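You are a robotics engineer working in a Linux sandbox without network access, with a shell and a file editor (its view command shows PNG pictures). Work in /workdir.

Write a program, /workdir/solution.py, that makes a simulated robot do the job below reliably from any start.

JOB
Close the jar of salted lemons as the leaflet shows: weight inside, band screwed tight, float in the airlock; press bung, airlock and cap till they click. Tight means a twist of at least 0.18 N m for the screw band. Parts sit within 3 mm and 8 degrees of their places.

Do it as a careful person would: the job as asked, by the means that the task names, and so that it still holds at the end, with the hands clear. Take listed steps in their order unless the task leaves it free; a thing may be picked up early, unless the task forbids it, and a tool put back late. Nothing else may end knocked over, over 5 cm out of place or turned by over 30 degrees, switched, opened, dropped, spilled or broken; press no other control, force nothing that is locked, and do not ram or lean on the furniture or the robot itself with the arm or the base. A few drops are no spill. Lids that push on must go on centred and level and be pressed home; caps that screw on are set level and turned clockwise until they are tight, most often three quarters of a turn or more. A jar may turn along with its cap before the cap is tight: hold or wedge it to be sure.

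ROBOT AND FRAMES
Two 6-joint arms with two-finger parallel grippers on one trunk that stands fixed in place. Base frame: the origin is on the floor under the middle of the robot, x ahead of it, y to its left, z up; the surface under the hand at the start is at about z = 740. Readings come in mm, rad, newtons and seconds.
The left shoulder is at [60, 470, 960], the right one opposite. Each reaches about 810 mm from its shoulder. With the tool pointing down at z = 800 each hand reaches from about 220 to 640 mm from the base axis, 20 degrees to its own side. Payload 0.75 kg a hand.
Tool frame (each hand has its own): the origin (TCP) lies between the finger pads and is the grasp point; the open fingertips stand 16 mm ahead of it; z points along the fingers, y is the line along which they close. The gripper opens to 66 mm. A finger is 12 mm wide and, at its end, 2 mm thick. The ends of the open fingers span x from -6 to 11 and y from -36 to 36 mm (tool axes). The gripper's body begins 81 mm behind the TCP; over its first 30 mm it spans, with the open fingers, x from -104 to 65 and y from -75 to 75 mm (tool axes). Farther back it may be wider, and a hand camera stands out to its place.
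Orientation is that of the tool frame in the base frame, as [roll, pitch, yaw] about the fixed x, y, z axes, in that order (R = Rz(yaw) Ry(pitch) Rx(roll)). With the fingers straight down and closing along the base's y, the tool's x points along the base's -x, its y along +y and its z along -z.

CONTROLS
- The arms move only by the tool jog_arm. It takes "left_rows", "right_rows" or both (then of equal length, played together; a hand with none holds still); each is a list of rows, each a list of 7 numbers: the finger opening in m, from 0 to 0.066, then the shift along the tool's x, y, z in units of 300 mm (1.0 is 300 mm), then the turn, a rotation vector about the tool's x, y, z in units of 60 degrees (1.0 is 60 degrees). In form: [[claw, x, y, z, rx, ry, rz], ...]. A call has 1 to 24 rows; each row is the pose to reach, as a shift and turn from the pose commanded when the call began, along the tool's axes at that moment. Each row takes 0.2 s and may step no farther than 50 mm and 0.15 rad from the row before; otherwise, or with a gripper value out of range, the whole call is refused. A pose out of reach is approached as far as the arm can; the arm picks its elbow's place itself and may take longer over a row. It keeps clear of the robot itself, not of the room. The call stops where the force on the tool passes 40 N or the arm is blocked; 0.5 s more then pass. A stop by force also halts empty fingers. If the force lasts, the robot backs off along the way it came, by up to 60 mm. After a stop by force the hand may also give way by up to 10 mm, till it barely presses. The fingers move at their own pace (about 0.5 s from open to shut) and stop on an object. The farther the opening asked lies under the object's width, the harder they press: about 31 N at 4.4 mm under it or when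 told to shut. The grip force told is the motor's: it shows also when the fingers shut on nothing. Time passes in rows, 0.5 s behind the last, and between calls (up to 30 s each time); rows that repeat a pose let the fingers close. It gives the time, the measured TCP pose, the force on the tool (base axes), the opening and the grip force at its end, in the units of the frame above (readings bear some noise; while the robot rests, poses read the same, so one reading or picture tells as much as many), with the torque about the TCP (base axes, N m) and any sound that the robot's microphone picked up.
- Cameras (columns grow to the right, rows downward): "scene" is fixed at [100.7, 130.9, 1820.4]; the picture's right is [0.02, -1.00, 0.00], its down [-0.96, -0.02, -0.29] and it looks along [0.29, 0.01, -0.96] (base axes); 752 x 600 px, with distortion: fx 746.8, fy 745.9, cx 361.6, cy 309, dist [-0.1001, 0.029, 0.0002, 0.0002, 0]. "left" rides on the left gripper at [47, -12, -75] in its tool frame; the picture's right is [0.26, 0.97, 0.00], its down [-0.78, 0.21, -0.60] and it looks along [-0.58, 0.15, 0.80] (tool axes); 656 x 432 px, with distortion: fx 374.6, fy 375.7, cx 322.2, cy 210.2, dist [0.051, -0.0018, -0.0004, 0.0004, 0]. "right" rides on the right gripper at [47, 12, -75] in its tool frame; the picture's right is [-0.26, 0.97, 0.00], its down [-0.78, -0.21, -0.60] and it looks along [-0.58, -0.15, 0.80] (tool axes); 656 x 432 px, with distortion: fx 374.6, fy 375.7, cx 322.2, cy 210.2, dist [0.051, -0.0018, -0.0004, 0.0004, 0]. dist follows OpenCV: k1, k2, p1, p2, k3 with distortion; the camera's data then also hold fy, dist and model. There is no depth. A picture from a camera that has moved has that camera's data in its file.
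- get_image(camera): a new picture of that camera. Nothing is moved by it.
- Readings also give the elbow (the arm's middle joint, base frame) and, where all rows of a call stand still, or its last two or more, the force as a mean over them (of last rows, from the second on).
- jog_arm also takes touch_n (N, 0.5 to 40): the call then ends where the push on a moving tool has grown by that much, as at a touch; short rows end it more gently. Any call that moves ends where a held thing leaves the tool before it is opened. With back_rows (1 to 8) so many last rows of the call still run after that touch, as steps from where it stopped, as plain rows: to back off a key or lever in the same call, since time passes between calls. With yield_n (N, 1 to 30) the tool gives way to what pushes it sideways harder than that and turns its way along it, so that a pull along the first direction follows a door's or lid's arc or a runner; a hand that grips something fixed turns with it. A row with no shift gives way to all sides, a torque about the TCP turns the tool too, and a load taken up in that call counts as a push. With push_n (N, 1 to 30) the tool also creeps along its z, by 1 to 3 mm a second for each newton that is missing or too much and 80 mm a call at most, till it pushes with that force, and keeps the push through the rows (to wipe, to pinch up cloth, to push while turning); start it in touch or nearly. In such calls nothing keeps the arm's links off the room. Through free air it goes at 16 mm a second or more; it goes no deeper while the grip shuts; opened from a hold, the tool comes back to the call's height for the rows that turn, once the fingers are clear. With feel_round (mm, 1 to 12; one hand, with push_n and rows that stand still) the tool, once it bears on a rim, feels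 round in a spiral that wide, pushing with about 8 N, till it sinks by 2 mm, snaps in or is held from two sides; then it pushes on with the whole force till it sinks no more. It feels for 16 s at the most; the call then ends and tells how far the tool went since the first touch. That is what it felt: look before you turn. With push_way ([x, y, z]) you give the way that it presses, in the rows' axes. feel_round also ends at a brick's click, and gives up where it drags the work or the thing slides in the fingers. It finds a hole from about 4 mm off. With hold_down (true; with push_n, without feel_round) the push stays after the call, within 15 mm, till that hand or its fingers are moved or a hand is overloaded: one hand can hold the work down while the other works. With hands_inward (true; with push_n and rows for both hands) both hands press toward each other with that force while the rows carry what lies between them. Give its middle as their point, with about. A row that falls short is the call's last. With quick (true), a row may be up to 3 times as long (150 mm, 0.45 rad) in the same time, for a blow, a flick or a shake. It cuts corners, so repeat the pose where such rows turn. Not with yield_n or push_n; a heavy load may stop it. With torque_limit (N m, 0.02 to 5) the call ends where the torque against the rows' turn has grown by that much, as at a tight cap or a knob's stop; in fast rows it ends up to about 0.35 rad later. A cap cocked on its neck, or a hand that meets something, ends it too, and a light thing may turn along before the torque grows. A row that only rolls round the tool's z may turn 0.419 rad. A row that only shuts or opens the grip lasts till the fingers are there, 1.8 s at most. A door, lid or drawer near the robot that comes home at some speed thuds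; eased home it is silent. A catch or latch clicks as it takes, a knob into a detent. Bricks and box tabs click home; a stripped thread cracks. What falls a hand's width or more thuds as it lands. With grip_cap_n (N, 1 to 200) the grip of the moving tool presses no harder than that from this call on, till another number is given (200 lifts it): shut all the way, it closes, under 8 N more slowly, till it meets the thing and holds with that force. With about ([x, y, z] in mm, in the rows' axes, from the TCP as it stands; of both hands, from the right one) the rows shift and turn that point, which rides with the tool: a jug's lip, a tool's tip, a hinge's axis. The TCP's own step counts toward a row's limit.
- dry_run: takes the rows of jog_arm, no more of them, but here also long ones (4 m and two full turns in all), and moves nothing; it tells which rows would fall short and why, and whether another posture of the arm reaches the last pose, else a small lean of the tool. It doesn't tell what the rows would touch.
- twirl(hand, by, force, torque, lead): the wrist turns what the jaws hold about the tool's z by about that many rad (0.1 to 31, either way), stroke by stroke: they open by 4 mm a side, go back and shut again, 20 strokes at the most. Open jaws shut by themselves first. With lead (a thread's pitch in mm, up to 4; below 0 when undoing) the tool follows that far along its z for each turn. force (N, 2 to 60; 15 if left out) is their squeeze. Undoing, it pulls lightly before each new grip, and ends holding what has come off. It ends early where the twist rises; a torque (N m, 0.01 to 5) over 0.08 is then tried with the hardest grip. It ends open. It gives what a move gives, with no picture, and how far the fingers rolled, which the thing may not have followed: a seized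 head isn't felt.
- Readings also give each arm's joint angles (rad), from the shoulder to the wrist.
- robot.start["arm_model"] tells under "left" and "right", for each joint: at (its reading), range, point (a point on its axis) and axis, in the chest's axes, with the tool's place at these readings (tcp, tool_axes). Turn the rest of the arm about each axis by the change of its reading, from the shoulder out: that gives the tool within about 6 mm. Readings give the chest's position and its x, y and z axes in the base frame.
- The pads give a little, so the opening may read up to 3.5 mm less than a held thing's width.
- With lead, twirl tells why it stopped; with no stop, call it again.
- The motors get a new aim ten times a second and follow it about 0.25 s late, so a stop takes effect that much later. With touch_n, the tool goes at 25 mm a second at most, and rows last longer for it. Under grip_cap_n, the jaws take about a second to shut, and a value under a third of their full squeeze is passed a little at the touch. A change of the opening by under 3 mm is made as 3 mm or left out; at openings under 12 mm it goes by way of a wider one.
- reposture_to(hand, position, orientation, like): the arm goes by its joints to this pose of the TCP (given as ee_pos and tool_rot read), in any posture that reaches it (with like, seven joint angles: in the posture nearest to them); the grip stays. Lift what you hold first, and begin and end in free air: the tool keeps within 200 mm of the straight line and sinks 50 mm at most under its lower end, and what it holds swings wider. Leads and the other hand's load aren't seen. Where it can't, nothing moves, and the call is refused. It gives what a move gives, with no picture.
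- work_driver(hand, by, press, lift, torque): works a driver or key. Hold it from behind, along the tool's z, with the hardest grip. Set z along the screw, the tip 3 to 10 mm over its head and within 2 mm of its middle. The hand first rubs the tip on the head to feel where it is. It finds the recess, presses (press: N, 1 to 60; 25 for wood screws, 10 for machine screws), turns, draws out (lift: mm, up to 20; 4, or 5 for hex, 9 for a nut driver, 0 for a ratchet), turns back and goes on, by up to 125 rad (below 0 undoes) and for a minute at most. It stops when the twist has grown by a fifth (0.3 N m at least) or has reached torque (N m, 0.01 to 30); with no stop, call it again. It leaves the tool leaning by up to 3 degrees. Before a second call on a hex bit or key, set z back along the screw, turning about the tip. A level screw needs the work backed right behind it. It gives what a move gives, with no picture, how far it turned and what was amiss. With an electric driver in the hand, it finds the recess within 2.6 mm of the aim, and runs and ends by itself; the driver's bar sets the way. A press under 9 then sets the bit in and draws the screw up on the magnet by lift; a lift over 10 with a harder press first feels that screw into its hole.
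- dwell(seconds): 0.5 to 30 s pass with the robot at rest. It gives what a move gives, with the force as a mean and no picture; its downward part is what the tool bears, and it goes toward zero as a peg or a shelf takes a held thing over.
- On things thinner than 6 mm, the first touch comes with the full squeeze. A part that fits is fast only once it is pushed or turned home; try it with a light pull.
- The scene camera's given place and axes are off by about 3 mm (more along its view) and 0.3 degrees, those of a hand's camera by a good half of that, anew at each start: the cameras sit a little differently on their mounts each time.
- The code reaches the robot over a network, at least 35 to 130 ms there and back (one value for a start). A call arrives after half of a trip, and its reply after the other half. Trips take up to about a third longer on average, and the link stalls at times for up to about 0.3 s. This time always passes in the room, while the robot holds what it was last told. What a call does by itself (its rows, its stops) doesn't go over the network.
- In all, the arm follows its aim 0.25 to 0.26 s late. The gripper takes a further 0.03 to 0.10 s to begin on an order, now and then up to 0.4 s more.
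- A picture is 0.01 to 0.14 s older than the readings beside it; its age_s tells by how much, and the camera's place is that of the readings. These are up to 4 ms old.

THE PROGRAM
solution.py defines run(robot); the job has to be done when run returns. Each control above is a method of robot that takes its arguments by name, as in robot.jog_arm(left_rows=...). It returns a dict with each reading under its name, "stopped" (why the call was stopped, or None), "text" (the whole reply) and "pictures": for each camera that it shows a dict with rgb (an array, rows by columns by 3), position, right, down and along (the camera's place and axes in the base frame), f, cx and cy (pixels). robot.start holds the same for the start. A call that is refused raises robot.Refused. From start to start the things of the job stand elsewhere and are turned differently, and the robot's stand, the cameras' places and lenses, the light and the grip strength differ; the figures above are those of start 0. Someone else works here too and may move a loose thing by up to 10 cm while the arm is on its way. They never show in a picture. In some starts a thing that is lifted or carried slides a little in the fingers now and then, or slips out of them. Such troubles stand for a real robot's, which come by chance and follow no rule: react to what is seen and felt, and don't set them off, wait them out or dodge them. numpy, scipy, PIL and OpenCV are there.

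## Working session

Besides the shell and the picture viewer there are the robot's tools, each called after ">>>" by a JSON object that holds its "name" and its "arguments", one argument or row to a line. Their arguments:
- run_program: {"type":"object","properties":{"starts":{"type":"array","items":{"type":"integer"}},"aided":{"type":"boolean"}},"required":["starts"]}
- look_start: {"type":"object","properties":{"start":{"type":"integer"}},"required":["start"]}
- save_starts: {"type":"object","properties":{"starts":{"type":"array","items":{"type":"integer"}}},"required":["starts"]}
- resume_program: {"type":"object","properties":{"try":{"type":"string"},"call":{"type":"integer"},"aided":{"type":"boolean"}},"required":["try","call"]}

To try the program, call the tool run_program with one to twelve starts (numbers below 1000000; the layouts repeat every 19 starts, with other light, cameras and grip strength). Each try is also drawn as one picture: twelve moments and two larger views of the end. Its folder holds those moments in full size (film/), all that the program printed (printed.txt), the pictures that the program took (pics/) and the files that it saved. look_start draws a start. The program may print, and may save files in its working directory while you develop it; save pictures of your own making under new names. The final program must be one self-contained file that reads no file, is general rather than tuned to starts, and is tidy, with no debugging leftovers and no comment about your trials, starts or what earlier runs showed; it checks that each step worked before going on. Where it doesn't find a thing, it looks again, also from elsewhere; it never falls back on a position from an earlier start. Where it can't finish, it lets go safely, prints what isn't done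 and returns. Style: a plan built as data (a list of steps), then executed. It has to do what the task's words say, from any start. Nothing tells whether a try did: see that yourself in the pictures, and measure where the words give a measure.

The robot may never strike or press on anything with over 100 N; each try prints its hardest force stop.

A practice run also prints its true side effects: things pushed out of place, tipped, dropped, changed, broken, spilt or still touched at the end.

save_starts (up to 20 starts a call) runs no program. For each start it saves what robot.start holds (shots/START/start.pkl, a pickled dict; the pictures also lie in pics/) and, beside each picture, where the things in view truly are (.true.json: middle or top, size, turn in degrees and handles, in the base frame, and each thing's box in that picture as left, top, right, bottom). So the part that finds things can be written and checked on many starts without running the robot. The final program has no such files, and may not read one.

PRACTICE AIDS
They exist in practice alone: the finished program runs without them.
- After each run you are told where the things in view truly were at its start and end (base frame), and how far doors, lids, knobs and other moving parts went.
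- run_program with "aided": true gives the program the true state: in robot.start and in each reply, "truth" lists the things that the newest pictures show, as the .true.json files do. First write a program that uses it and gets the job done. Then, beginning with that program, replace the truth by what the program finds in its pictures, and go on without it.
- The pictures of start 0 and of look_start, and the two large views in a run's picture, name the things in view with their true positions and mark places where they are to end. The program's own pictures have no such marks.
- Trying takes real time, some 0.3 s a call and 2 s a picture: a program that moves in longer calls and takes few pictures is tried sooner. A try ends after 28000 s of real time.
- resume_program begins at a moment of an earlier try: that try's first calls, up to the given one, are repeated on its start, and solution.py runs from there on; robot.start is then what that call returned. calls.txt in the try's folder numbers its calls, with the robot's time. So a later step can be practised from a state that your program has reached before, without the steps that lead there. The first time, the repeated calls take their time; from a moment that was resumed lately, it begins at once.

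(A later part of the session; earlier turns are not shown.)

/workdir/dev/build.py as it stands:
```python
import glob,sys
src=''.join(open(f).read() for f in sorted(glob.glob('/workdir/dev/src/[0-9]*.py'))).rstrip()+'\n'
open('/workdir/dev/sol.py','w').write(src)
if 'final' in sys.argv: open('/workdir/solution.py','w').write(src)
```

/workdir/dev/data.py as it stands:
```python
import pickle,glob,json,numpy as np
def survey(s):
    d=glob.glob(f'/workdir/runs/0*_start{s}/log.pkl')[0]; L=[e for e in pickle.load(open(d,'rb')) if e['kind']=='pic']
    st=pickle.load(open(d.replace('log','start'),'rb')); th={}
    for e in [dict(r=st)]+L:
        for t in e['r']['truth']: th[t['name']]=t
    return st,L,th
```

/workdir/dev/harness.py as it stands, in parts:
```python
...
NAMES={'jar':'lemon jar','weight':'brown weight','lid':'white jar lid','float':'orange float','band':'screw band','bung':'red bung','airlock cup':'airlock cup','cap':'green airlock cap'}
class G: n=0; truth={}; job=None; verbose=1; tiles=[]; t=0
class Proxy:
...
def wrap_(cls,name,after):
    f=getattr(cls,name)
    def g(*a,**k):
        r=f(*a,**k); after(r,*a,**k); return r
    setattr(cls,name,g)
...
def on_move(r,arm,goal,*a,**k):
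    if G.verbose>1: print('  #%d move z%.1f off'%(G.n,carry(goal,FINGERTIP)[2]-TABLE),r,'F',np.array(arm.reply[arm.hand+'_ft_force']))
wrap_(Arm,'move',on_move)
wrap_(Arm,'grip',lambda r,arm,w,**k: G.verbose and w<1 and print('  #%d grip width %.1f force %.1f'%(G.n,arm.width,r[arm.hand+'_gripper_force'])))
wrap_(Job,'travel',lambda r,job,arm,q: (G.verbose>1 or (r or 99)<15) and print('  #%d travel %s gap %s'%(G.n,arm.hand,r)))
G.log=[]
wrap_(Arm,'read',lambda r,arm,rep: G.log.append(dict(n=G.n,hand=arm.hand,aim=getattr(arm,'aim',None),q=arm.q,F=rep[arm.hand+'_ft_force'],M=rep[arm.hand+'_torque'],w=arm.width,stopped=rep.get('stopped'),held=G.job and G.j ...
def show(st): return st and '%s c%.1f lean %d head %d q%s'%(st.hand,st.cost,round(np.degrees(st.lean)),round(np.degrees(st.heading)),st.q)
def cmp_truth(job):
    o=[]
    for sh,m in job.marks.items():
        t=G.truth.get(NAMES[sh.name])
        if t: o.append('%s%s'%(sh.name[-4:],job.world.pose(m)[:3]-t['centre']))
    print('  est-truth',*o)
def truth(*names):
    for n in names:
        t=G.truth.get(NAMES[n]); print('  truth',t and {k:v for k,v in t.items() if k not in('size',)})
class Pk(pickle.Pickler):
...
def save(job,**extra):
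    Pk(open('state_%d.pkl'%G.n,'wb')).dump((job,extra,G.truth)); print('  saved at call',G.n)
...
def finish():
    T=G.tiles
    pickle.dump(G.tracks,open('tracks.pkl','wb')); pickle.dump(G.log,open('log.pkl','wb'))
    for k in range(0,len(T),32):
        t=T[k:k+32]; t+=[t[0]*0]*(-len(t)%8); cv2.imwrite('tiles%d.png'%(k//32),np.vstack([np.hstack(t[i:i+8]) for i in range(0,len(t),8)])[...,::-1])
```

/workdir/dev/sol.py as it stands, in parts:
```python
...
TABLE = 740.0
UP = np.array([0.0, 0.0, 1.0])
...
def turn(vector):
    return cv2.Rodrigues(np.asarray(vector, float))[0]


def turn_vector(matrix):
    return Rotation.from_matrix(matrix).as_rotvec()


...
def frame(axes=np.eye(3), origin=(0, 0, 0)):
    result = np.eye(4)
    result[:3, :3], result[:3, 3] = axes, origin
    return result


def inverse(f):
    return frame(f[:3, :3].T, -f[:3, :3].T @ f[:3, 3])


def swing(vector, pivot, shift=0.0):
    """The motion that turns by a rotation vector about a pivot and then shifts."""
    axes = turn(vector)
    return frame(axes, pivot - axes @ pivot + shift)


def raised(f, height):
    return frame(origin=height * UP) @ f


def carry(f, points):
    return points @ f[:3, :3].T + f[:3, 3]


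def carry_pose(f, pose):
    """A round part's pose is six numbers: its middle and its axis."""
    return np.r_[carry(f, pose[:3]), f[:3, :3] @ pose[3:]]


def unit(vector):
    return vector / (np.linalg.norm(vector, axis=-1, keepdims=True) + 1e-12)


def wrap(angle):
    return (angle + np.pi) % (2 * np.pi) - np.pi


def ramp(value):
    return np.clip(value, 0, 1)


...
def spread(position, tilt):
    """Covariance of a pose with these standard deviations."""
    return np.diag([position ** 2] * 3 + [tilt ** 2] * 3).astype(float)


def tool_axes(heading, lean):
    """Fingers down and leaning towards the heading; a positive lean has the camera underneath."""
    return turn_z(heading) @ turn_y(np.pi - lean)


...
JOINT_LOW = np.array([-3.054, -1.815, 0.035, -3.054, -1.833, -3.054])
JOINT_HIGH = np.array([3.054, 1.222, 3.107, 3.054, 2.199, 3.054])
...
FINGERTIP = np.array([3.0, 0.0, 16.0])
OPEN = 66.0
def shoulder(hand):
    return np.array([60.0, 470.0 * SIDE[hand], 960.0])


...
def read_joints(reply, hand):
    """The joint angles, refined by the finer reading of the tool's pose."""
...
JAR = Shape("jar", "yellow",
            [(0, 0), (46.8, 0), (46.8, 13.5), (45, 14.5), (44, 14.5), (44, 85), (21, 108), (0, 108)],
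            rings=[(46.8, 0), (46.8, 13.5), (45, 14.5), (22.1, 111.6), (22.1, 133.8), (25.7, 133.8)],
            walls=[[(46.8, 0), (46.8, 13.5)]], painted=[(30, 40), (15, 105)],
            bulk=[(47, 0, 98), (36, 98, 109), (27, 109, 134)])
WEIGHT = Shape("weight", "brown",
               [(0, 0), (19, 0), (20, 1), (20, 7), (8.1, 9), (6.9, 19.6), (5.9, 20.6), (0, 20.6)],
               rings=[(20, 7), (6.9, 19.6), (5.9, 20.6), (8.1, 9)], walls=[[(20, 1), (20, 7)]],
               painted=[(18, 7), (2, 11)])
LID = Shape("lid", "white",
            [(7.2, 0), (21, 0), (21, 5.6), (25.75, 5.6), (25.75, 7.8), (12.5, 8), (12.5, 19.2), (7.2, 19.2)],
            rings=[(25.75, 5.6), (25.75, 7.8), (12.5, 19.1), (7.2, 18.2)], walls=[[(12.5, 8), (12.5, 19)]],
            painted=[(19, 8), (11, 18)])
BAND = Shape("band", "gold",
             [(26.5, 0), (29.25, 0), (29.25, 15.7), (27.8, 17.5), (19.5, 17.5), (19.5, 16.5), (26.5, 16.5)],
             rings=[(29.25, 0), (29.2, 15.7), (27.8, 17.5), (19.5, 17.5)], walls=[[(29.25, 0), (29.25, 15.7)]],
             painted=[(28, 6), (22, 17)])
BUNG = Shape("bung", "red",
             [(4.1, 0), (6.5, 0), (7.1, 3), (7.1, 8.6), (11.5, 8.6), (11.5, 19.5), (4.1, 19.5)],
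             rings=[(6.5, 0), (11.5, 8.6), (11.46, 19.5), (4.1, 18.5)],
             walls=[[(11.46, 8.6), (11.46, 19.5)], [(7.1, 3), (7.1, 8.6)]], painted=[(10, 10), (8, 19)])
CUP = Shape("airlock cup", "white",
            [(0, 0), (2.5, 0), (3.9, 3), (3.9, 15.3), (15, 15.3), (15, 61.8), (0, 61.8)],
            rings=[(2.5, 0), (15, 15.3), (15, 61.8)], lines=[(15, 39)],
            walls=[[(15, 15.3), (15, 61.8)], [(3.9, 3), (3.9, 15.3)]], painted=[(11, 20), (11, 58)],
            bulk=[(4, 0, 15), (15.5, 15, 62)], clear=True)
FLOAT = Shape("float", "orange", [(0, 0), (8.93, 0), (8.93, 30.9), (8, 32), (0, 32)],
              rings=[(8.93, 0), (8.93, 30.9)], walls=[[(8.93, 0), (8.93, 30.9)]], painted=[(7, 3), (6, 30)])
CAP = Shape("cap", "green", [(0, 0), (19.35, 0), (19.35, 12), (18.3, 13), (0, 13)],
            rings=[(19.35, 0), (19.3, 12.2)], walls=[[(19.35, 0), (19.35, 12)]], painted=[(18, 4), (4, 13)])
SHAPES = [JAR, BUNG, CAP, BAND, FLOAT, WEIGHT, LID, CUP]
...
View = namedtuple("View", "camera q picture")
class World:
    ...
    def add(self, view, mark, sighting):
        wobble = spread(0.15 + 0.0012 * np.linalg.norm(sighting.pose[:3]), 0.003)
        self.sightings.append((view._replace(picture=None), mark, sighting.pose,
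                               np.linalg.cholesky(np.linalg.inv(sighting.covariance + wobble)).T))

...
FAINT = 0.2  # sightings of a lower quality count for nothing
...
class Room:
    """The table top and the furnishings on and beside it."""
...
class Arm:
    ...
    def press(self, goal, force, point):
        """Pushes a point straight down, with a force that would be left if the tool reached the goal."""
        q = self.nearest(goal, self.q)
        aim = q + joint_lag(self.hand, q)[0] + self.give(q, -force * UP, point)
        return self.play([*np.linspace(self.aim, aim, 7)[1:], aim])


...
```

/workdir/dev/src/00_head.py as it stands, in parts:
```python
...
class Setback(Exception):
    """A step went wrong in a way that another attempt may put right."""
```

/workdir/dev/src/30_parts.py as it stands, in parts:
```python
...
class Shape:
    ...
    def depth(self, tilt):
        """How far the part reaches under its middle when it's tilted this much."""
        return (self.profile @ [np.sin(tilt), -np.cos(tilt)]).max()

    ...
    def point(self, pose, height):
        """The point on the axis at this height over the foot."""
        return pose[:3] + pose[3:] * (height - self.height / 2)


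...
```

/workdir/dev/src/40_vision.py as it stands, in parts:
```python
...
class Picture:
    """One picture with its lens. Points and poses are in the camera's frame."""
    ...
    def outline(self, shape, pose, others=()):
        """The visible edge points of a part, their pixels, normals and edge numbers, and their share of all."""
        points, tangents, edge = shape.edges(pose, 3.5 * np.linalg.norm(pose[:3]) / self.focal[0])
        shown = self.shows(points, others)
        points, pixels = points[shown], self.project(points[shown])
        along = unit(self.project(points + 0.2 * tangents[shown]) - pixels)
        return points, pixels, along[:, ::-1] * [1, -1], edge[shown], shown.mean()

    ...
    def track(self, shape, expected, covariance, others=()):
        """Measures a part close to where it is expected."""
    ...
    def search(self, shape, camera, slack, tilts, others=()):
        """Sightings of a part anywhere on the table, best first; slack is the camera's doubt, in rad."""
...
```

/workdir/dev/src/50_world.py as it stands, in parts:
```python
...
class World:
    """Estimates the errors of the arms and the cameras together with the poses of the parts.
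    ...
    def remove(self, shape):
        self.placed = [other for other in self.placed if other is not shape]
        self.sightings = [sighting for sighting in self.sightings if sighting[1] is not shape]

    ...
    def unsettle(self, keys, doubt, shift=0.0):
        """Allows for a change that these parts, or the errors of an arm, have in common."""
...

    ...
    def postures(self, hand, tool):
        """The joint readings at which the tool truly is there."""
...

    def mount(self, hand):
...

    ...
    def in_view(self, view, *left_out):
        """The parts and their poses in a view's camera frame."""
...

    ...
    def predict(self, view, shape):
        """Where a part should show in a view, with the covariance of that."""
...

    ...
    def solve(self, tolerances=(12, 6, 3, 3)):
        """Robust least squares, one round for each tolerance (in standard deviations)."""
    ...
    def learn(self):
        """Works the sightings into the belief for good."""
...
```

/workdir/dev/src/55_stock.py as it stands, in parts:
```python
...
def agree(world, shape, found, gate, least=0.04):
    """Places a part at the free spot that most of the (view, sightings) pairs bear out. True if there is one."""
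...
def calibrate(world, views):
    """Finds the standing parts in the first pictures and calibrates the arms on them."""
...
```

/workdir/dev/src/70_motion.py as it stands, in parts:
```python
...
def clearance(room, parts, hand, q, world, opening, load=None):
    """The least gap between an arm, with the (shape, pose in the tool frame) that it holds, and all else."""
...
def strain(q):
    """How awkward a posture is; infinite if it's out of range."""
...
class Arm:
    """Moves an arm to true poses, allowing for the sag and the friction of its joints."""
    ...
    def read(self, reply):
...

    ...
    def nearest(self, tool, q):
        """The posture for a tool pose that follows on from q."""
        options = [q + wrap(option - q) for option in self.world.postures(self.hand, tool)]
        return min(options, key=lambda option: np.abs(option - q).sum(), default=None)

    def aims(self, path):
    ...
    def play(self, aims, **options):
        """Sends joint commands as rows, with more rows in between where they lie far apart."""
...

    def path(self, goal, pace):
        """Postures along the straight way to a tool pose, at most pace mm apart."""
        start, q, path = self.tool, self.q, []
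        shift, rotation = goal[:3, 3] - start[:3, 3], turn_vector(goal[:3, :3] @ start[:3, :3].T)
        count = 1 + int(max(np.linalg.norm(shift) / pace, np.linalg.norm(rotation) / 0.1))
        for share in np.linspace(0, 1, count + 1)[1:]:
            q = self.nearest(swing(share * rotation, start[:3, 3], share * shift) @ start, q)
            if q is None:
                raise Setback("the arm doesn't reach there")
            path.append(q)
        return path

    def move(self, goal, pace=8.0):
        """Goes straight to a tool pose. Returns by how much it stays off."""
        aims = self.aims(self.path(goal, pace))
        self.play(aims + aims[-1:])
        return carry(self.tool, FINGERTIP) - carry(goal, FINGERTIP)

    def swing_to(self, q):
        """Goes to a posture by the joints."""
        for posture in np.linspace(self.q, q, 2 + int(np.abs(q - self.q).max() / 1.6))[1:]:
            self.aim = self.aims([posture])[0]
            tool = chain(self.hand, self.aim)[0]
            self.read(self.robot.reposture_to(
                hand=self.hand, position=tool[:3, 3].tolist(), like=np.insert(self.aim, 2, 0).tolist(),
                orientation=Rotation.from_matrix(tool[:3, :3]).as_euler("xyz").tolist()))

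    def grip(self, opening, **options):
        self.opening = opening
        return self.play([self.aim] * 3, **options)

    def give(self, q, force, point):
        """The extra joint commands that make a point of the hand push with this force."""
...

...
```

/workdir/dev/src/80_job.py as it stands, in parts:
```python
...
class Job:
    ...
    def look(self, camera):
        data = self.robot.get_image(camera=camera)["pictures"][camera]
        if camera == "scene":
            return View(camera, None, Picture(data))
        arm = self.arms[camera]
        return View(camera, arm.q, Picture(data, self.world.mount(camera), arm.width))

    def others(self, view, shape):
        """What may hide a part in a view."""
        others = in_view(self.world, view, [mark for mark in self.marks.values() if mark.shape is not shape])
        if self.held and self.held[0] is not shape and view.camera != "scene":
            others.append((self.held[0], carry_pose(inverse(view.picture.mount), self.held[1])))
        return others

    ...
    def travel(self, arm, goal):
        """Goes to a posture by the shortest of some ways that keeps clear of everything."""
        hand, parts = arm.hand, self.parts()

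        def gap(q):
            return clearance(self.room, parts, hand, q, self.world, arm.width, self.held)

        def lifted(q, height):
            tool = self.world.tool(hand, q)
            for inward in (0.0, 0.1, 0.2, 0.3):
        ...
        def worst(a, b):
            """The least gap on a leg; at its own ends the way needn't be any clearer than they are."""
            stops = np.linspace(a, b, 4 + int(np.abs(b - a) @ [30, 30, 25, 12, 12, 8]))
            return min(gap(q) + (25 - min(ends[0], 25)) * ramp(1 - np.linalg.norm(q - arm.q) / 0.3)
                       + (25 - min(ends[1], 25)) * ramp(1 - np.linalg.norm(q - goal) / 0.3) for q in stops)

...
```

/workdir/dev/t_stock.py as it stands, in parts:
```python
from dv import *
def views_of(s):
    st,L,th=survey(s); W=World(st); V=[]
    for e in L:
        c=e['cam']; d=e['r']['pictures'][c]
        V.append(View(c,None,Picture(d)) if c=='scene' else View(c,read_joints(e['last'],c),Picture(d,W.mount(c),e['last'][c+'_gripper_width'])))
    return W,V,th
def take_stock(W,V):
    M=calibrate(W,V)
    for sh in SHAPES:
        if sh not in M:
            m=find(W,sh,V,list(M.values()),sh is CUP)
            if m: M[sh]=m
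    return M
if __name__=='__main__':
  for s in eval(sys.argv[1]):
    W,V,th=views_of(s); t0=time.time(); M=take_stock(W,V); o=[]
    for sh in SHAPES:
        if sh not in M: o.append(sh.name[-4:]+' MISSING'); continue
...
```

```bash
cd /workdir; python - <<'E'
p='/workdir/dev/src/70_motion.py'; s=open(p).read()
a=s.index("    def path(self, goal"); b=s.index("    def swing_to(")
s=s[:a]+'''    def path(self, goal, pace):
        """Postures along the straight way to a tool pose, at most pace mm apart."""
        start, q, path = self.tool, self.q, []
        shift, rotation = goal[:3, 3] - start[:3, 3], turn_vector(goal[:3, :3] @ start[:3, :3].T)
        count = 1 + int(max(np.linalg.norm(shift) / pace, np.linalg.norm(rotation) / 0.1))
        for share in np.linspace(0, 1, count + 1)[1:]:
            q = self.nearest(swing(share * rotation, start[:3, 3], share * shift) @ start, q)
            if q is None:
                raise Setback("the arm doesn't reach there")
            path.append(q)
        return path

    def miss(self, goal):
        return carry(self.tool, FINGERTIP) - carry(goal, FINGERTIP)

    def move(self, goal, pace=8.0):
        """Goes straight to a tool pose. Returns by how much it stays off."""
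        aims = self.aims(self.path(goal, pace))
        if self.play(aims + aims[-1:])["stopped"]:
            raise Setback(self.reply["stopped"])
        return self.miss(goal)

    def home_in(self, goal, tolerance):
        """Corrects a few times until the fingertips are within the tolerance, seen from above."""
        for _ in range(6):
            miss = self.move(goal)
            if np.hypot(*miss[:2]) < tolerance and abs(miss[2]) < 2:
                break

'''+s[b:]
s=s.replace('''        """The posture for a tool pose that follows on from q."""
        options = [q + wrap(option - q) for option in self.world.postures(self.hand, tool)]
        return min(options, key=lambda option: np.abs(option - q).sum(), default=None)
''','''        """The posture for a tool pose that follows on from q, or None if that's out of range."""
        options = [q + wrap(option - q) for option in self.world.postures(self.hand, tool)]
        best = min(options, key=lambda option: np.abs(option - q).sum(), default=None)
        return best if options and (best > JOINT_LOW + 0.02).all() and (best < JOINT_HIGH - 0.02).all() else None
''')
s=s.replace('''                orientation=Rotation.from_matrix(tool[:3, :3]).as_euler("xyz").tolist()))
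''','''                orientation=Rotation.from_matrix(tool[:3, :3]).as_euler("xyz").tolist()))
            if self.reply["stopped"]:
                raise Setback(self.reply["stopped"])
''')
open(p,'w').write(s)
E
cat > dev/src/75_grasp.py <<'E'
# ---------------------------------------------------------------- choosing a grasp

PINCH = np.array([3.0, 0.0, 12.0])  # the point of the tool frame that lies on a held part's axis

# A part is this wide between the fingers, whose tips stay above the floor (a height over its foot);
# the leans are the angles between the fingers and its axis that suit the grip.
Grip = namedtuple("Grip", "width floor leans")
FROM_ABOVE = (0, 8, 16, 24, 32, 40, 48)
FROM_THE_SIDE = (50, 60, 70, 80, 90)

Stance = namedtuple("Stance", "cost hand grip lean heading q")


def gape(grip):
    return float(np.clip(grip.width + 16, 24, OPEN))


def grasp(shape, pose, grip, lean, heading):
    """The tool frame that holds a part in this pose."""
    side = np.cross(UP, pose[3:]) if abs(pose[5]) < 0.9 else np.cross(pose[3:], [1.0, 0, 0])
    axes = np.c_[np.cross(unit(side), pose[3:]), unit(side), pose[3:]] @ tool_axes(heading, lean)
    return frame(axes, shape.point(pose, grip.floor + 6 + 3 * abs(np.sin(lean))) - axes @ PINCH)


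def best_stance(world, room, parts, hand, shape, pose, grip, lean, rise):
    """The best way for a hand to hold a part in a pose at this lean and rise by that much, or None."""
    options = []
    for heading in np.arange(36) * np.pi / 18:
        tool = grasp(shape, pose, grip, lean, heading)
        if tool[2, 2] < 0.1:
            for pair in zip(world.postures(hand, tool), world.postures(hand, raised(tool, rise))):
                if np.abs(pair[1] - pair[0]).max() < 0.6:
                    options.append((max(map(strain, pair)), heading, pair))
    best = None
    for cost, heading, pair in sorted(options, key=lambda option: option[0]):
        if cost >= (best.cost if best else np.inf):
            break
        gap = min(clearance(room, parts, hand, q, world, gape(grip)) for q in pair)
        cost += 3 * max(0, 1 - gap / 12) ** 2 + 10 * (gap < 0)
        if best is None or cost < best.cost:
            best = Stance(cost, hand, grip, lean, heading, pair[0])
    return best


def best_transfer(takes, puts):
    """Of two lists of stances, the best pair with the same hold on the part: (cost, take, put)."""
    pairs = [(take.cost + put.cost + (take.grip.leans is FROM_ABOVE) * (take.lean / 0.5) ** 2, take, put)
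             for take in takes for put in puts if take[1:4] == put[1:4]]
    return min(pairs, key=lambda pair: pair[0], default=(np.inf, None, None))


E
cat > dev/src/80_work.py <<'E'
# ---------------------------------------------------------------- looking and moving about

# Tool poses for the left hand, mirrored for the right: x, y, z, heading and lean.
PARK = (270, 440, 1040, -0.3, 0.0)
LOOKOUTS = [(350, 330, 980, 0.0, -0.1), (320, 120, 980, 0.0, -0.1), (300, 200, 970, -0.9, 0.1),
            (500, 260, 990, -1.8, 0.0)]

Load = namedtuple("Load", "shape pose arm stance")  # the pose is in the tool frame


class Workplace:
    """The robot at the table: what it knows, what it holds and what is on the jar (with the height of each foot)."""

    def __init__(self, robot):
        self.robot = robot
        self.world = World(robot.start)
        self.arms = {hand: Arm(robot, self.world, hand) for hand in SIDE}
        self.stack = {JAR: 0.0}
        self.room = None
        self.load = None

    def look(self, camera):
        data = self.robot.get_image(camera=camera)["pictures"][camera]
        if camera == "scene":
            return View(camera, None, Picture(data))
        arm = self.arms[camera]
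        return View(camera, arm.q, Picture(data, self.world.mount(camera), arm.width))

    def others(self, view, shape):
        """What may hide a part in a view."""
        others = self.world.in_view(view, shape)
        if self.load and self.load.arm.hand == view.camera:
            others.append((self.load.shape, carry_pose(inverse(view.picture.mount), self.load.pose)))
        return others

    def measure(self, view, shape, slack=1.0):
        """Measures a part about where it's believed to be. Returns the quality, 0 if it isn't seen."""
        pose, covariance = self.world.predict(view, shape)
        others = self.others(view, shape)
        if pose[2] < 40 or view.picture.outline(shape, pose, others)[4] < 0.3:
            return 0.0
        sighting = view.picture.track(shape, pose, 2 * covariance + spread(slack, 0.02), others)
        if not sighting or sighting.quality < FAINT + 0.05:
            return 0.0
        self.world.add(view, shape, sighting)
        return sighting.quality

    def inspect(self, arm, shapes, slack=1.0):
        """Measures parts from where a hand is. Returns the view and the quality for each."""
        view = self.look(arm.hand)
        self.world.unsettle([arm.hand], np.repeat([0.001, 0.0, 0.3, 0.0], [6, 3, 3, 6]))
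        qualities = {}
        for shape in shapes:
            qualities[shape] = self.measure(view, shape, slack)
            self.world.solve((6, 3))
        self.world.learn()
        return view, qualities

    def lookout(self, hand, place):
        x, y, z, heading, lean = place
        tool = frame(tool_axes(heading * SIDE[hand], lean), [x, y * SIDE[hand], z])
        return min(self.world.postures(hand, tool), key=lambda q: abs(q[3]))

    def survey(self):
        """Finds the parts and the furnishings, and calibrates the arms."""
        world = self.world
        for hand, arm in self.arms.items():
            arm.swing_to(self.lookout(hand, PARK))
        views = [self.look("scene")]
        for hand, arm in self.arms.items():
            for place in LOOKOUTS:
                arm.swing_to(self.lookout(hand, place))
                views.append(self.look(hand))
            arm.swing_to(self.lookout(hand, PARK))
        self.take_stock(views)

    def take_stock(self, views):
        world = self.world
        calibrate(world, views)
        for shape in SHAPES:
            if shape not in world.placed:
                agree(world, shape, [search(world, shape, view, shape.rests[:1]) for view in views], 12)
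                world.solve()
        world.sightings = []
        for view, shape in product(views, world.placed):
            self.measure(view, shape, 1.5)
        world.learn()
        self.room = Room(world, views)

    def seek(self, shape):
        """Searches the whole table for a part, from more and more places."""
        world, found = self.world, []
        was = world.pose(shape).copy()
        world.remove(shape)
        free = [arm for arm in self.arms.values() if not self.load or self.load.arm is not arm]
        free.sort(key=lambda arm: -SIDE[arm.hand] * was[1])
        for arm in free:
            self.park(arm)
        found.append(search(world, shape, self.look("scene"), shape.rests))
        for arm in free:
            for place in LOOKOUTS:
                self.travel(self.take_turn(arm.hand), self.lookout(arm.hand, place))
                found.append(search(world, shape, self.look(arm.hand), shape.rests))
                if agree(world, shape, found, 12, 0.15):
                    world.learn()
                    return
        if not agree(world, shape, found, 12):
            raise Setback(f"the {shape.name} isn't to be seen")
        world.learn()

    def gap(self, arm, q):
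        load = self.load[:2] if self.load and self.load.arm is arm else None
        return clearance(self.room, self.world.parts(), arm.hand, q, self.world, arm.width, load)

    def travel(self, arm, goal):
        """Goes to a posture by the shortest of some ways that keeps clear of everything."""
        def lifted(q, height):
            tool = self.world.tool(arm.hand, q)
            for inward in (0.0, 0.1, 0.2, 0.3):
                shift = height * UP + inward * (shoulder(arm.hand) - tool[:3, 3]) * [1, 1, 0]
                higher = arm.nearest(frame(origin=shift) @ tool, q)
                if higher is not None and strain(higher) < np.inf and np.abs(higher - q).max() < 1.5:
                    return higher
            return q

        def worst(a, b):
            """The least gap on a leg; at its own ends the way needn't be any clearer than they are."""
            stops = np.linspace(a, b, 4 + int(np.abs(b - a) @ [30, 30, 25, 12, 12, 8]))
            return min(self.gap(arm, q) + (25 - min(ends[0], 25)) * ramp(1 - np.linalg.norm(q - arm.q) / 0.3)
                       + (25 - min(ends[1], 25)) * ramp(1 - np.linalg.norm(q - goal) / 0.3) for q in stops)

        if goal is None:
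            raise Setback("the arm doesn't reach there")
        ends, best = (self.gap(arm, arm.q), self.gap(arm, goal)), (-np.inf,)
        for first, second in ((0, 0), (0, 60), (60, 0), (60, 60), (130, 60), (60, 130), (130, 130), (220, 60),
                              (60, 220), (220, 130), (130, 220), (220, 220)):
            way = [lifted(arm.q, first)] * (first > 0) + [lifted(goal, second)] * (second > 0) + [goal]
            least = min(worst(a, b) for a, b in zip([arm.q] + way, way))
            if least > best[0]:
                best = least, way
            if least > 20:
                break
        for q in best[1]:
            arm.swing_to(q)
        return best[0]

    def park(self, arm):
        q = self.lookout(arm.hand, PARK)
        if np.abs(q - arm.q).max() > 0.1:
            self.travel(arm, q)

    def take_turn(self, hand):
        """Gets the other arm out of the way and gives this one."""
        for arm in self.arms.values():
            if arm.hand != hand:
                self.park(arm)
        return self.arms[hand]


E
rm dev/src/80_job.py; cat > dev/src/85_job.py <<'E'
# ---------------------------------------------------------------- the job

GRIPS = {WEIGHT: [Grip(14, 9.5, FROM_ABOVE)],
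         LID: [Grip(25, 8.5, FROM_ABOVE)],
         BAND: [Grip(58.5, 2.0, FROM_ABOVE)],
         BUNG: [Grip(23, 8.6, FROM_ABOVE)],
         CUP: [Grip(30, 26.0, FROM_THE_SIDE)],
         FLOAT: [Grip(18, 22.0, FROM_ABOVE)],
         CAP: [Grip(38.7, 1.0, FROM_ABOVE)]}

# Heights of the part's foot over the table: where it can first touch on its way down, where the
# fingers leave it, and where it ends.
Step = namedtuple("Step", "action shape onto entry leave seat")
PLAN = [Step("set", WEIGHT, JAR, 134.0, 116.0, 104.0),
        Step("set", LID, JAR, 134.0, 128.2, 128.2),
        Step("set", BAND, JAR, 136.5, 129.5, 129.5),
        Step("screw", BAND, JAR, None, None, 122.4),
        Step("click", BUNG, LID, 147.6, 138.8, 138.8),
        Step("click", CUP, BUNG, 158.3, 143.0, 143.0),
        Step("set", FLOAT, CUP, 205.0, 185.0, 161.0),
        Step("click", CAP, CUP, 205.0, 194.0, 194.0)]

PITCH = 5.0


class Job(Workplace):
    def seat(self, step, height):
        """The pose of a part that is on its way into its seat, with its foot at this height."""
        pose = self.world.pose(step.onto)
        return np.r_[step.onto.point(pose, height - self.stack[step.onto] + step.shape.height / 2), pose[3:]]

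    def stances(self, shape, pose, grips, rise, left_out=()):
        parts = self.world.parts(shape, *left_out)
        found = [best_stance(self.world, self.room, parts, hand, shape, pose, grip, np.radians(lean), rise)
                 for hand, grip in product(SIDE, grips) for lean in {*grip.leans, *np.negative(grip.leans)}]
        return [stance for stance in found if stance]

    def choose(self, step):
        shape = step.shape
        takes = self.stances(shape, self.world.pose(shape), GRIPS[shape], 40)
        puts = self.stances(shape, self.seat(step, step.leave), GRIPS[shape], step.entry - step.leave + 25, self.stack)
        return best_transfer(takes, puts)

    def take_hold(self, shape, stance, company=()):
        """Looks at a part from close by and closes the fingers on it."""
        arm, world = self.take_turn(stance.hand), self.world

        def goal():
            return grasp(shape, world.pose(shape), stance.grip, stance.lean, stance.heading)

        pose = world.pose(shape)
        rise = pose[2] + shape.depth(np.arccos(np.clip(-pose[5], -1, 1))) + 12 - carry(goal(), FINGERTIP)[2]
        if arm.opening != gape(stance.grip):
            arm.grip(gape(stance.grip))
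        self.travel(arm, arm.nearest(raised(goal(), rise + 8), stance.q))
        arm.move(raised(goal(), rise))
        if not self.inspect(arm, [shape, *company], 2.0)[1][shape]:
            raise Setback(f"the {shape.name} isn't where it was")
        arm.home_in(raised(goal(), rise - 7), 1.2)
        arm.move(raised(goal(), 4))
        if arm.move(goal())[2] > 3:
            raise Setback("the fingers are in touch with something")
        pose = carry_pose(inverse(arm.tool), world.pose(shape)) * [1, 0, 1, 1, 0, 1]
        arm.grip(0.0)
        if abs(arm.width - stance.grip.width) > 4.5:
            raise Setback(f"the fingers didn't get the {shape.name}")
        self.load = Load(shape, np.r_[pose[:3], unit(pose[3:])], arm, stance)
        return arm

    def pick(self, shape, stance):
        arm = self.take_hold(shape, stance)
        self.world.remove(shape)
        arm.move(raised(arm.tool, 35))
        view = self.look(arm.hand)
        self.measure_load(view)
        return view

    def measure_load(self, view):
        shape, pose = self.load[:2]
        to_camera = inverse(view.picture.mount)
        both = np.kron(np.eye(2), to_camera[:3, :3])
        covariance = both @ np.diag(np.square([1.5, 0.7, 1.5, 0.08, 0.03, 0.08])) @ both.T
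        sighting = view.picture.track(shape, carry_pose(to_camera, pose), covariance)
        if not sighting or sighting.quality < FAINT:
            raise Setback(f"the {shape.name} isn't in the fingers")
        self.load = self.load._replace(pose=carry_pose(view.picture.mount, sighting.pose))

    def holding_at(self, stance, target):
        """The tool frame, as near to the stance as may be, that brings the load to the target pose."""
        planned = grasp(self.load.shape, target, stance.grip, stance.lean, stance.heading)[:3, :3]
        axis = planned @ self.load.pose[3:]
        normal = np.cross(axis, target[3:])
        axes = turn(unit(normal) * np.arctan2(np.linalg.norm(normal), axis @ target[3:])) @ planned
        return frame(axes, target[:3] - axes @ self.load.pose[:3])

    def vantage(self, view, tool, q, shape):
        """A posture near a tool pose from which the hand's camera sees a part well."""
        arm, best = self.arms[view.camera], (-np.inf, None)
        for shift in product((-80, -40, 0, 40, 80), (-80, -40, 0, 40, 80), (0, 30)):
            near = arm.nearest(frame(origin=shift) @ tool, q)
            if near is not None and strain(near) < 5:
                there = view._replace(q=near)
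                pose = self.world.predict(there, shape)[0]
                score = view.picture.outline(shape, pose, self.others(there, shape))[4] - np.linalg.norm(shift) / 300
                if score > best[0] and self.gap(arm, near) > 12:
                    best = score, near
        return best[1]

    def on_the_jar(self):
        """The parts of the stack that can be seen, from the top down."""
        return [shape for shape in reversed(self.stack) if shape is not WEIGHT]

    def insert(self, step, put, view):
        arm = self.load.arm

        def goal(height):
            return self.holding_at(put, self.seat(step, height))

        top = self.on_the_jar()[0] if step.onto is JAR else step.onto
        self.travel(arm, self.vantage(view, goal(step.entry + 25), put.q, top))
        view, seen = self.inspect(arm, self.on_the_jar(), 2.0)
        if not any(seen.values()):
            raise Setback("the jar isn't where it was")
        self.measure_load(view)
        arm.move(goal(step.entry + 20))
        arm.move(goal(step.entry + 8))
        self.measure_load(self.inspect(arm, self.on_the_jar())[0])
        for offset in [(0, 0), (0, 0), (1, 0), (-0.5, 0.9), (-0.5, -0.9), (0, 0)]:
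            aside = frame(origin=[*offset, 0])
            arm.home_in(aside @ goal(step.entry + 2.5), 0.7)
            if arm.move(aside @ goal(step.entry - 4.5), 2)[2] < 2.5:
                break
        else:
            raise Setback(f"the {step.shape.name} doesn't go in")
        return goal(step.leave)

    def let_go(self, rise):
        arm, grip = self.load.arm, self.load.stance.grip
        arm.move(arm.tool)
        arm.grip(min(OPEN, grip.width + 8))
        self.load = None
        arm.move(raised(arm.tool, rise))
        return arm

    def leave_on_jar(self, step):
        """Lets go of a part on the jar and measures how it sits."""
        shape = step.shape
        self.world.unsettle(list(self.stack), [1.5, 1.5, 0, 0, 0, 0])
        self.world.place(shape, self.seat(step, step.seat), [2, 2, 2, 0.05, 0.05, 0.05], step.onto)
        self.stack[shape] = step.seat
        arm = self.let_go(30)
        arm.grip(OPEN)
        seen = self.inspect(arm, {shape: 0, **dict.fromkeys(self.on_the_jar())})[1]
        return seen[shape], self.world.pose(shape) - self.seat(step, step.seat)

    def turning_range(self, arm, tool, q, pivot, way):
        """How far a hand can go round the upright through the pivot, to 0.1 rad."""
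        parts = self.world.parts(*self.stack)
        for count in range(70):
            tool = swing(0.1 * way * UP, pivot) @ tool
            pair = [arm.nearest(raised(tool, height), q) for height in (0, 35)]
            if (any(ahead is None or strain(ahead) > 4 for ahead in pair) or np.abs(pair[0] - q).max() > 0.3
                    or clearance(self.room, parts, arm.hand, pair[0], self.world, OPEN) < 8):
                break
            q = pair[0]
        return 0.1 * count, q

    def turning_stance(self, shape):
        """The stance from which a hand can best turn a part on the jar clockwise."""
        pose, options = self.world.pose(shape), []
        for stance in self.stances(shape, pose, GRIPS[shape], 35, self.stack):
            arm, tool = self.arms[stance.hand], grasp(shape, pose, *stance[2:5])
            (back, q), (ahead, _) = (self.turning_range(arm, tool, stance.q, pose[:3], way) for way in (1, -1))
            cost = 2 / (back + ahead + 0.01) + (stance.lean / 0.5) ** 2 + stance.cost
            options.append(stance._replace(cost=cost, heading=stance.heading + back, q=q))
        return min(options, key=lambda option: option.cost)

    def twist(self, arm, pivot):
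        """Turns the band clockwise as far as the arm can, pressing the jar down. Returns the angle."""
        start, path = arm.tool, [arm.q]
        for angle in np.arange(0.1, self.turning_range(arm, start, arm.q, pivot, -1)[0] + 0.05, 0.1):
            path.append(arm.nearest(swing(-angle * UP, pivot, -angle * PITCH / 2 / np.pi * UP) @ start, path[-1]))
        aims = [aim + arm.give(q, -10 * UP, pivot) for aim, q in zip(arm.aims(path), path)]
        arm.play(aims[:1] * 2)
        arm.play(aims[1:] + aims[-1:], torque_limit=0.3)
        change = arm.tool[:3, :3] @ start[:3, :3].T
        return (0.3 - np.arctan2(change[1, 0], change[0, 0])) % (2 * np.pi) - 0.3


E
python - <<'E'
p='/workdir/dev/harness.py'; s=open(p).read()
s=s.replace("G.job.held and G.job.held[0].name","G.job.load and G.job.load[0].name")
s=s.replace("wrap_(Job,'travel'","wrap_(Workplace,'travel'")
s=s.replace("""    for sh,m in job.marks.items():
        t=G.truth.get(NAMES[sh.name])
        if t: o.append('%s%s'%(sh.name[-4:],job.world.pose(m)[:3]-t['centre']))""","""    for sh,p in job.world.parts():
        t=G.truth.get(NAMES[sh.name])
        if t: o.append('%s%s'%(sh.name[-4:],p[:3]-t['centre']))""")
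s=s.replace("print('  #%d move z%.1f off'%(G.n,carry(goal,FINGERTIP)[2]-TABLE)","print('  #%d move z%.1f off'%(G.n,carry(goal,FINGERTIP)[2]-TABLE)")
open(p,'w').write(s)
open('/workdir/dev/t_stock.py','w').write('''from dv import *
def views_of(s):
    st,L,th=survey(s); job=Job(type('R',(),dict(start=st))); W=job.world; V=[]
    for e in L:
        c=e['cam']; d=e['r']['pictures'][c]
        V.append(View(c,None,Picture(d)) if c=='scene' else View(c,read_joints(e['last'],c),Picture(d,W.mount(c),e['last'][c+'_gripper_width'])))
    return job,V,th
if __name__=='__main__':
  for s in eval(sys.argv[1]):
    job,V,th=views_of(s); t0=time.time(); job.take_stock(V); W=job.world; o=[]
    for sh in SHAPES:
        if sh not in W.placed: o.append(sh.name[-4:]+' MISSING'); continue
        e=(W.pose(sh)[:3]-th[NAMES[sh]]['centre'])[:2]; o.append('%s (%.0f,%.0f)'%(sh.name[-4:],*e))
    print(s,' '.join(o),len(job.room.blocks),'%.1fs'%(time.time()-t0),flush=True)
    job.robot=None
    for a in job.arms.values(): a.robot=None; a.reply=None
    import harness; harness.Pk(open('/workdir/tmp/job%d.pkl'%s,'wb')).dump((job,{},th))
''')
E
python dev/build.py; cd dev; (python t_stock.py "range(19,29)" > ../tmp/o1.txt 2>&1 &) ; python t_stock.py "range(29,38)"; sleep 12; cat ../tmp/o1.txt
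```

```text
29 jar (1,-5) bung (1,-4) cap (-3,-5) band (-1,-4) loat (-1,-7) ight (1,-3) lid (-2,-5)  cup (1,-2) 4 10.9s
30 jar (5,0) bung (4,1) cap (4,1) band (4,2) loat (4,0) ight (4,1) lid (5,1)  cup (4,1) 4 10.9s
31 jar (-1,-3) bung (-1,-3) cap (-1,-3) band (-2,-3) loat (-1,-3) ight (-1,-2) lid (-2,-4)  cup (-1,-3) 4 11.2s
32 jar (2,-3) bung (2,-2) cap (2,-2) band (3,-3) loat (2,-2) ight (2,-2) lid (3,-3)  cup (2,-2) 4 10.4s
33 jar (0,-1) bung (-0,-1) cap (0,-1) band (1,-1) loat (2,-0) ight (0,-0) lid (1,-1)  cup (-0,-0) 4 13.0s
34 jar (2,-2) bung (2,-2) cap (2,-2) band (2,-2) loat (2,-1) ight (2,-2) lid (2,-3)  cup (3,-3) 4 12.8s
35 jar (-4,2) bung (-4,2) cap (-3,1) band (-3,1) loat (-3,2) ight (-4,1) lid (-3,2)  cup (-4,3) 4 12.7s
36 jar (5,3) bung (4,3) cap (5,2) band (4,3) loat (4,4) ight (5,3) lid (5,3)  cup (-12,2) 4 10.0s
37 jar (-2,0) bung (-2,0) cap (-3,-0) band (-2,0) loat (-2,-1) ight (-1,0) lid (-2,0)  cup (-3,-0) 4 10.1s
19 jar (5,1) bung (3,3) cap (6,1) band (7,1) loat (8,2) ight (4,2) lid (7,3)  cup (3,3) 4 11.4s
Traceback (most recent call last):
  File "/workdir/dev/t_stock.py", line 10, in <module>
    job,V,th=views_of(s); t0=time.time(); job.take_stock(V); W=job.world; o=[]
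             ~~~~~~~~^^^
  File "/workdir/dev/t_stock.py", line 3, in views_of
    st,L,th=survey(s); job=Job(type('R',(),dict(start=st))); W=job.world; V=[]
            ~~~~~~^^^
  File "/workdir/dev/data.py", line 3, in survey
    d=glob.glob(f'/workdir/runs/0*_start{s}/log.pkl')[0]; L=[e for e in pickle.load(open(d,'rb')) if e['kind']=='pic']
                                                                                                     ~^^^^^^^^
KeyError: 'kind'
```

```bash
cd /workdir; sed -i "s#runs/0\*_start{s}#runs/0[01][09]_start{s}#" dev/data.py; cat dev/data.py; cd dev; (python t_stock.py "range(20,25)" > ../tmp/o1.txt 2>&1 &) ; python t_stock.py "range(25,29)"; sleep 14; cat ../tmp/o1.txt
cd ..; cat > solution.py <<'E'
import sys; sys.path.insert(0,'/workdir/dev')
from harness import *
def run(robot):
    robot=Proxy(robot); G.verbose=1
    try:
        job=G.job=Job(robot); job.survey(); cmp_truth(job)
        def st(lab,arm,pose,names):
            p=carry_pose(arm.tool,job.load.pose); r=arm.reply; h=arm.hand
            print(lab,'#%d'%G.n,'pos',p[:3]-pose[:3],'F',np.array(r[h+'_ft_force']),'Tz %.2f'%(r[h+'_torque']@arm.tool[:3,2]),end=' ')
            robot.get_image(camera=h); print([(G.truth[NAMES[n]]['centre'],G.truth[NAMES[n]]['yaw']) for n in names])
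        for step in PLAN:
            G.verbose=1 if step.action=='click' or step.shape is FLOAT else 0
            if step.action=='screw':
                stance=job.turning_stance(BAND); print('turn',show(stance)); total=0
                for k in range(20):
                    arm=job.take_hold(BAND,stance,[LID]); a=job.twist(arm,job.world.pose(BAND)[:3]); total+=a; stopped=arm.reply['stopped']
                    st('tw %.2f'%total,arm,job.world.pose(BAND),('band','jar'))
                    job.world.unsettle(list(job.stack),[1.5,1.5,0,0,0,0]); job.world.unsettle([BAND],[.3,.3,.5,.01,.01,0],-a*PITCH/2/np.pi*np.eye(6)[2]); job.let_go(25)
                    if stopped or total>11: break
                job.stack[BAND]=step.seat; save(job); continue
            cost,take,put=job.choose(step); print(step.shape.name,show(take),'|',show(put))
            view=job.pick(step.shape,take); arm=job.load.arm
            if step.action=='click': save(job,put=put); G.verbose=2
            goal=job.insert(step,put,view); seat=job.seat(step,step.seat); names=(step.shape.name,'jar')
            arm.move(goal,3); st('in',arm,seat,names)
            if step.action=='click':
                for f in (8,14,20,26,32):
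                    arm.press(arm.tool,f,seat[:3]); st('press%d'%f,arm,seat,names)
            G.verbose=1
            print('  left',job.leave_on_jar(step)); cmp_truth(job)
        save(job)
    finally: finish()
E
```

```text
import pickle,glob,json,numpy as np
def survey(s):
    d=glob.glob(f'/workdir/runs/0[01][09]_start{s}/log.pkl')[0]; L=[e for e in pickle.load(open(d,'rb')) if e['kind']=='pic']
    st=pickle.load(open(d.replace('log','start'),'rb')); th={}
    for e in [dict(r=st)]+L:
        for t in e['r']['truth']: th[t['name']]=t
    return st,L,th
25 jar (1,1) bung (1,2) cap (1,1) band (1,1) loat (0,0) ight (1,1) lid (1,1)  cup (2,1) 4 14.0s
26 jar (-0,1) bung (-0,1) cap (0,2) band (1,1) loat (-1,1) ight (-0,1) lid (-0,2)  cup (-0,1) 3 13.8s
27 jar (3,2) bung (2,1) cap (4,3) band (3,2) loat (3,2) ight (3,2) lid (3,2)  cup (2,2) 4 14.2s
28 jar (-1,-1) bung (1,-2) cap (0,-2) band (-1,-1) loat (-0,-2) ight (-0,-2) lid (-1,-3)  cup (1,-1) 4 14.8s
20 jar (1,0) bung (1,0) cap (-1,-0) band (-1,0) loat (-0,-0) ight (1,-0) lid (-0,0)  cup (1,-0) 3 13.5s
21 jar (0,-0) bung (0,-0) cap (-0,-1) band (-0,-1) loat (0,-1) ight (0,-0) lid (1,-1)  cup (-1,-1) 3 13.7s
22 jar (3,-1) bung (2,-1) cap (4,-3) band (3,-2) loat (3,-1) ight (2,-1) lid (3,-1)  cup (2,-0) 4 13.7s
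23 jar (-4,2) bung (-5,5) cap (0,3) band (-1,2) loat (-3,3) ight (-1,3) lid (-1,1)  cup (-5,5) 4 14.7s
24 jar (2,-2) bung (2,-2) cap (3,-2) band (2,-3) loat (2,-2) ight (3,-2) lid (3,-2)  cup (2,-2) 4 14.6s
```

>>> {"name": "run_program", "arguments": {
  "starts": [22],
  "aided": true
}}

```text
start 22: the program crashed; ended at 242 s after 192 calls; force stops 0; side effects: fj bung is still touched; picture: runs/018_start22/film.png
truly, at the start (base frame, mm): lemon jar middle [368.0, 1.0, 807.0], turned 124.0 degrees; brown weight middle [421.0, 395.0, 751.0], turned 25.0 degrees; white jar lid middle [484.0, 59.0, 750.0], turned 43.0 degrees; orange float middle [344.0, 103.0, 756.0], turned -117.0 degrees; screw band middle [600.0, -219.0, 749.0], turned 96.0 degrees; red bung middle [351.0, 321.0, 750.0], turned -52.0 degrees; airlock cup middle [334.0, 207.0, 756.0], turned 1.0 degrees; green airlock cap middle [297.0, -128.0, 746.0], turned 76.0 degrees; airlock drainer middle [480.0, 280.0, 754.0], turned -90.0 degrees; leaflet middle [651.0, 68.0, 873.0], turned -91.0 degrees; salt mill middle [690.0, 370.0, 830.0], turned -90.0 degrees
truly, at the end (base frame, mm): lemon jar middle [366.0, 3.0, 807.0], turned 123.0 degrees; brown weight middle [365.0, 4.0, 855.0], turned -15.0 degrees; white jar lid middle [366.0, 4.0, 879.0], turned 45.0 degrees; orange float middle [344.0, 103.0, 756.0], turned -117.0 degrees; screw band middle [366.0, 3.0, 872.0], turned -72.0 degrees; red bung middle [353.0, 321.0, 752.0], turned -49.0 degrees; airlock cup middle [334.0, 207.0, 756.0], turned 1.0 degrees; green airlock cap middle [297.0, -128.0, 746.0], turned 76.0 degrees; airlock drainer middle [480.0, 280.0, 754.0], turned -90.0 degrees; salt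 mill middle [690.0, 370.0, 830.0], turned -90.0 degrees; leaflet middle [651.0, 68.0, 873.0], turned -91.0 degrees; green pizza box lid flap middle [280.0, -695.0, 741.0], turned to 0.0 degrees (shut 90.0, open 0.0)
truly, parts that move: green pizza box lid flap turns from 90 (shut) to 0 (open) degrees: 0 at the start, 0 to 0 on the way, 0 at the end
4] tilt [ 0.3 -0.1 -0.1] rng 129
  left (np.float64(0.6292986572645618), array([ 0.3,  0. ,  0.3, -0. ,  0. , -0. ]))
  est-truth jar[ 3.6  0.3 -0. ] bung[ 1.8  0.2 -0.3] cap[ 3.9 -1.1  0.5] band[ 3.  -0.5 -0.3] loat[2.8 0.  0. ]  cup[ 2.2  0.6 -0.9] ight[3.1 0.5 0.5] lid[ 2.8  0.5 -0.8]
band right c0.1 lean 16 head 30 q[ 0.4  0.9  1.1  0.1  0.8 -0.1] | right c0.0 lean 16 head 50 q[1.  0.6 1.3 0.  1.  0.1]
in #123 pos [-0.5  0.3  0.7] F [-11.  -15.2   1.6] Tz 0.09 [([368.0, 2.0, 879.0], 117.0), ([368.0, 2.0, 808.0], 124.0)]
  #129 see band q0.59 sh0.79 d(tool) [1.1 0.5 0. ] tilt [-0.  -0.2  0. ] rng 120
  #129 see lid q0.76 sh0.49 d(tool) [ 1.3  0.4 -1.7] tilt [-0.9 -0.3  0.3] rng 117
  left (np.float64(0.5875841395848168), array([ 0.2,  0.3, -0.6,  0. , -0. , -0. ]))
  est-truth jar[ 3.2 -1.9 -0. ] bung[ 2.2 -0.1 -0.3] cap[ 4.9 -1.2  0.5] loat[ 3.4 -0.3  0. ]  cup[ 2.7  0.3 -0.9] ight[ 2.8 -0.7  0.5] lid[ 3.3 -1.2  0.3] band[ 3.4 -1.6 -0.2]
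turn left c0.6 lean 8 head 420 q[ 1.   0.9  0.7 -0.1  1.6  2.1]
tw 4.30 #143 pos [ 0.4  0.2 -2.8] F [-10.2  13.7  10.8] Tz -0.03 [([368.0, 2.0, 875.0], -129.0), ([368.0, 2.0, 807.0], 124.0)]
tw 8.49 #162 pos [ 0.7  0.4 -3.5] F [-10.8  16.8  10.5] Tz -0.09 [([368.0, 2.0, 873.0], -10.0), ([368.0, 2.0, 807.0], 124.0)]
  #179 jog_arm stopped=stopped in row 13 (left hand): the torque grew by the amount asked; the commanded pose is now the measured one ['stopped in row 13 (left hand): the torque grew by the amount asked; the commanded pose is now the measured one']
tw 9.61 #179 pos [-1.   1.4 -2.4] F [-5.7  8.8 -2.5] Tz 0.15 [([367.0, 3.0, 872.0], -73.0), ([367.0, 3.0, 807.0], 123.0)]
  saved at call 183
bung left c0.0 lean 8 head 310 q[ 0.4  0.3  2.3  0.2  0.4 -0.5] | left c0.0 lean 8 head 300 q[ 1.   0.7  1.   0.   1.3 -0. ]
  #188 see bung q0.80 sh1.00 d(tool) [ 0.2 -0.7  0.6] tilt [ 0.4 -0.  -0.1] rng 122
  #192 grip width 12.7 force 33.6
Traceback (most recent call last):
  File "solution.py", line 22, in run
    view=job.pick(step.shape,take); arm=job.load.arm
  File "/workdir/dev/sol.py", line 1220, in pick
    arm = self.take_hold(shape, stance)
  File "/workdir/dev/sol.py", line 1215, in take_hold
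    raise Setback(f"the fingers didn't get the {shape.name}")
sol.Setback: the fingers didn't get the bung
```

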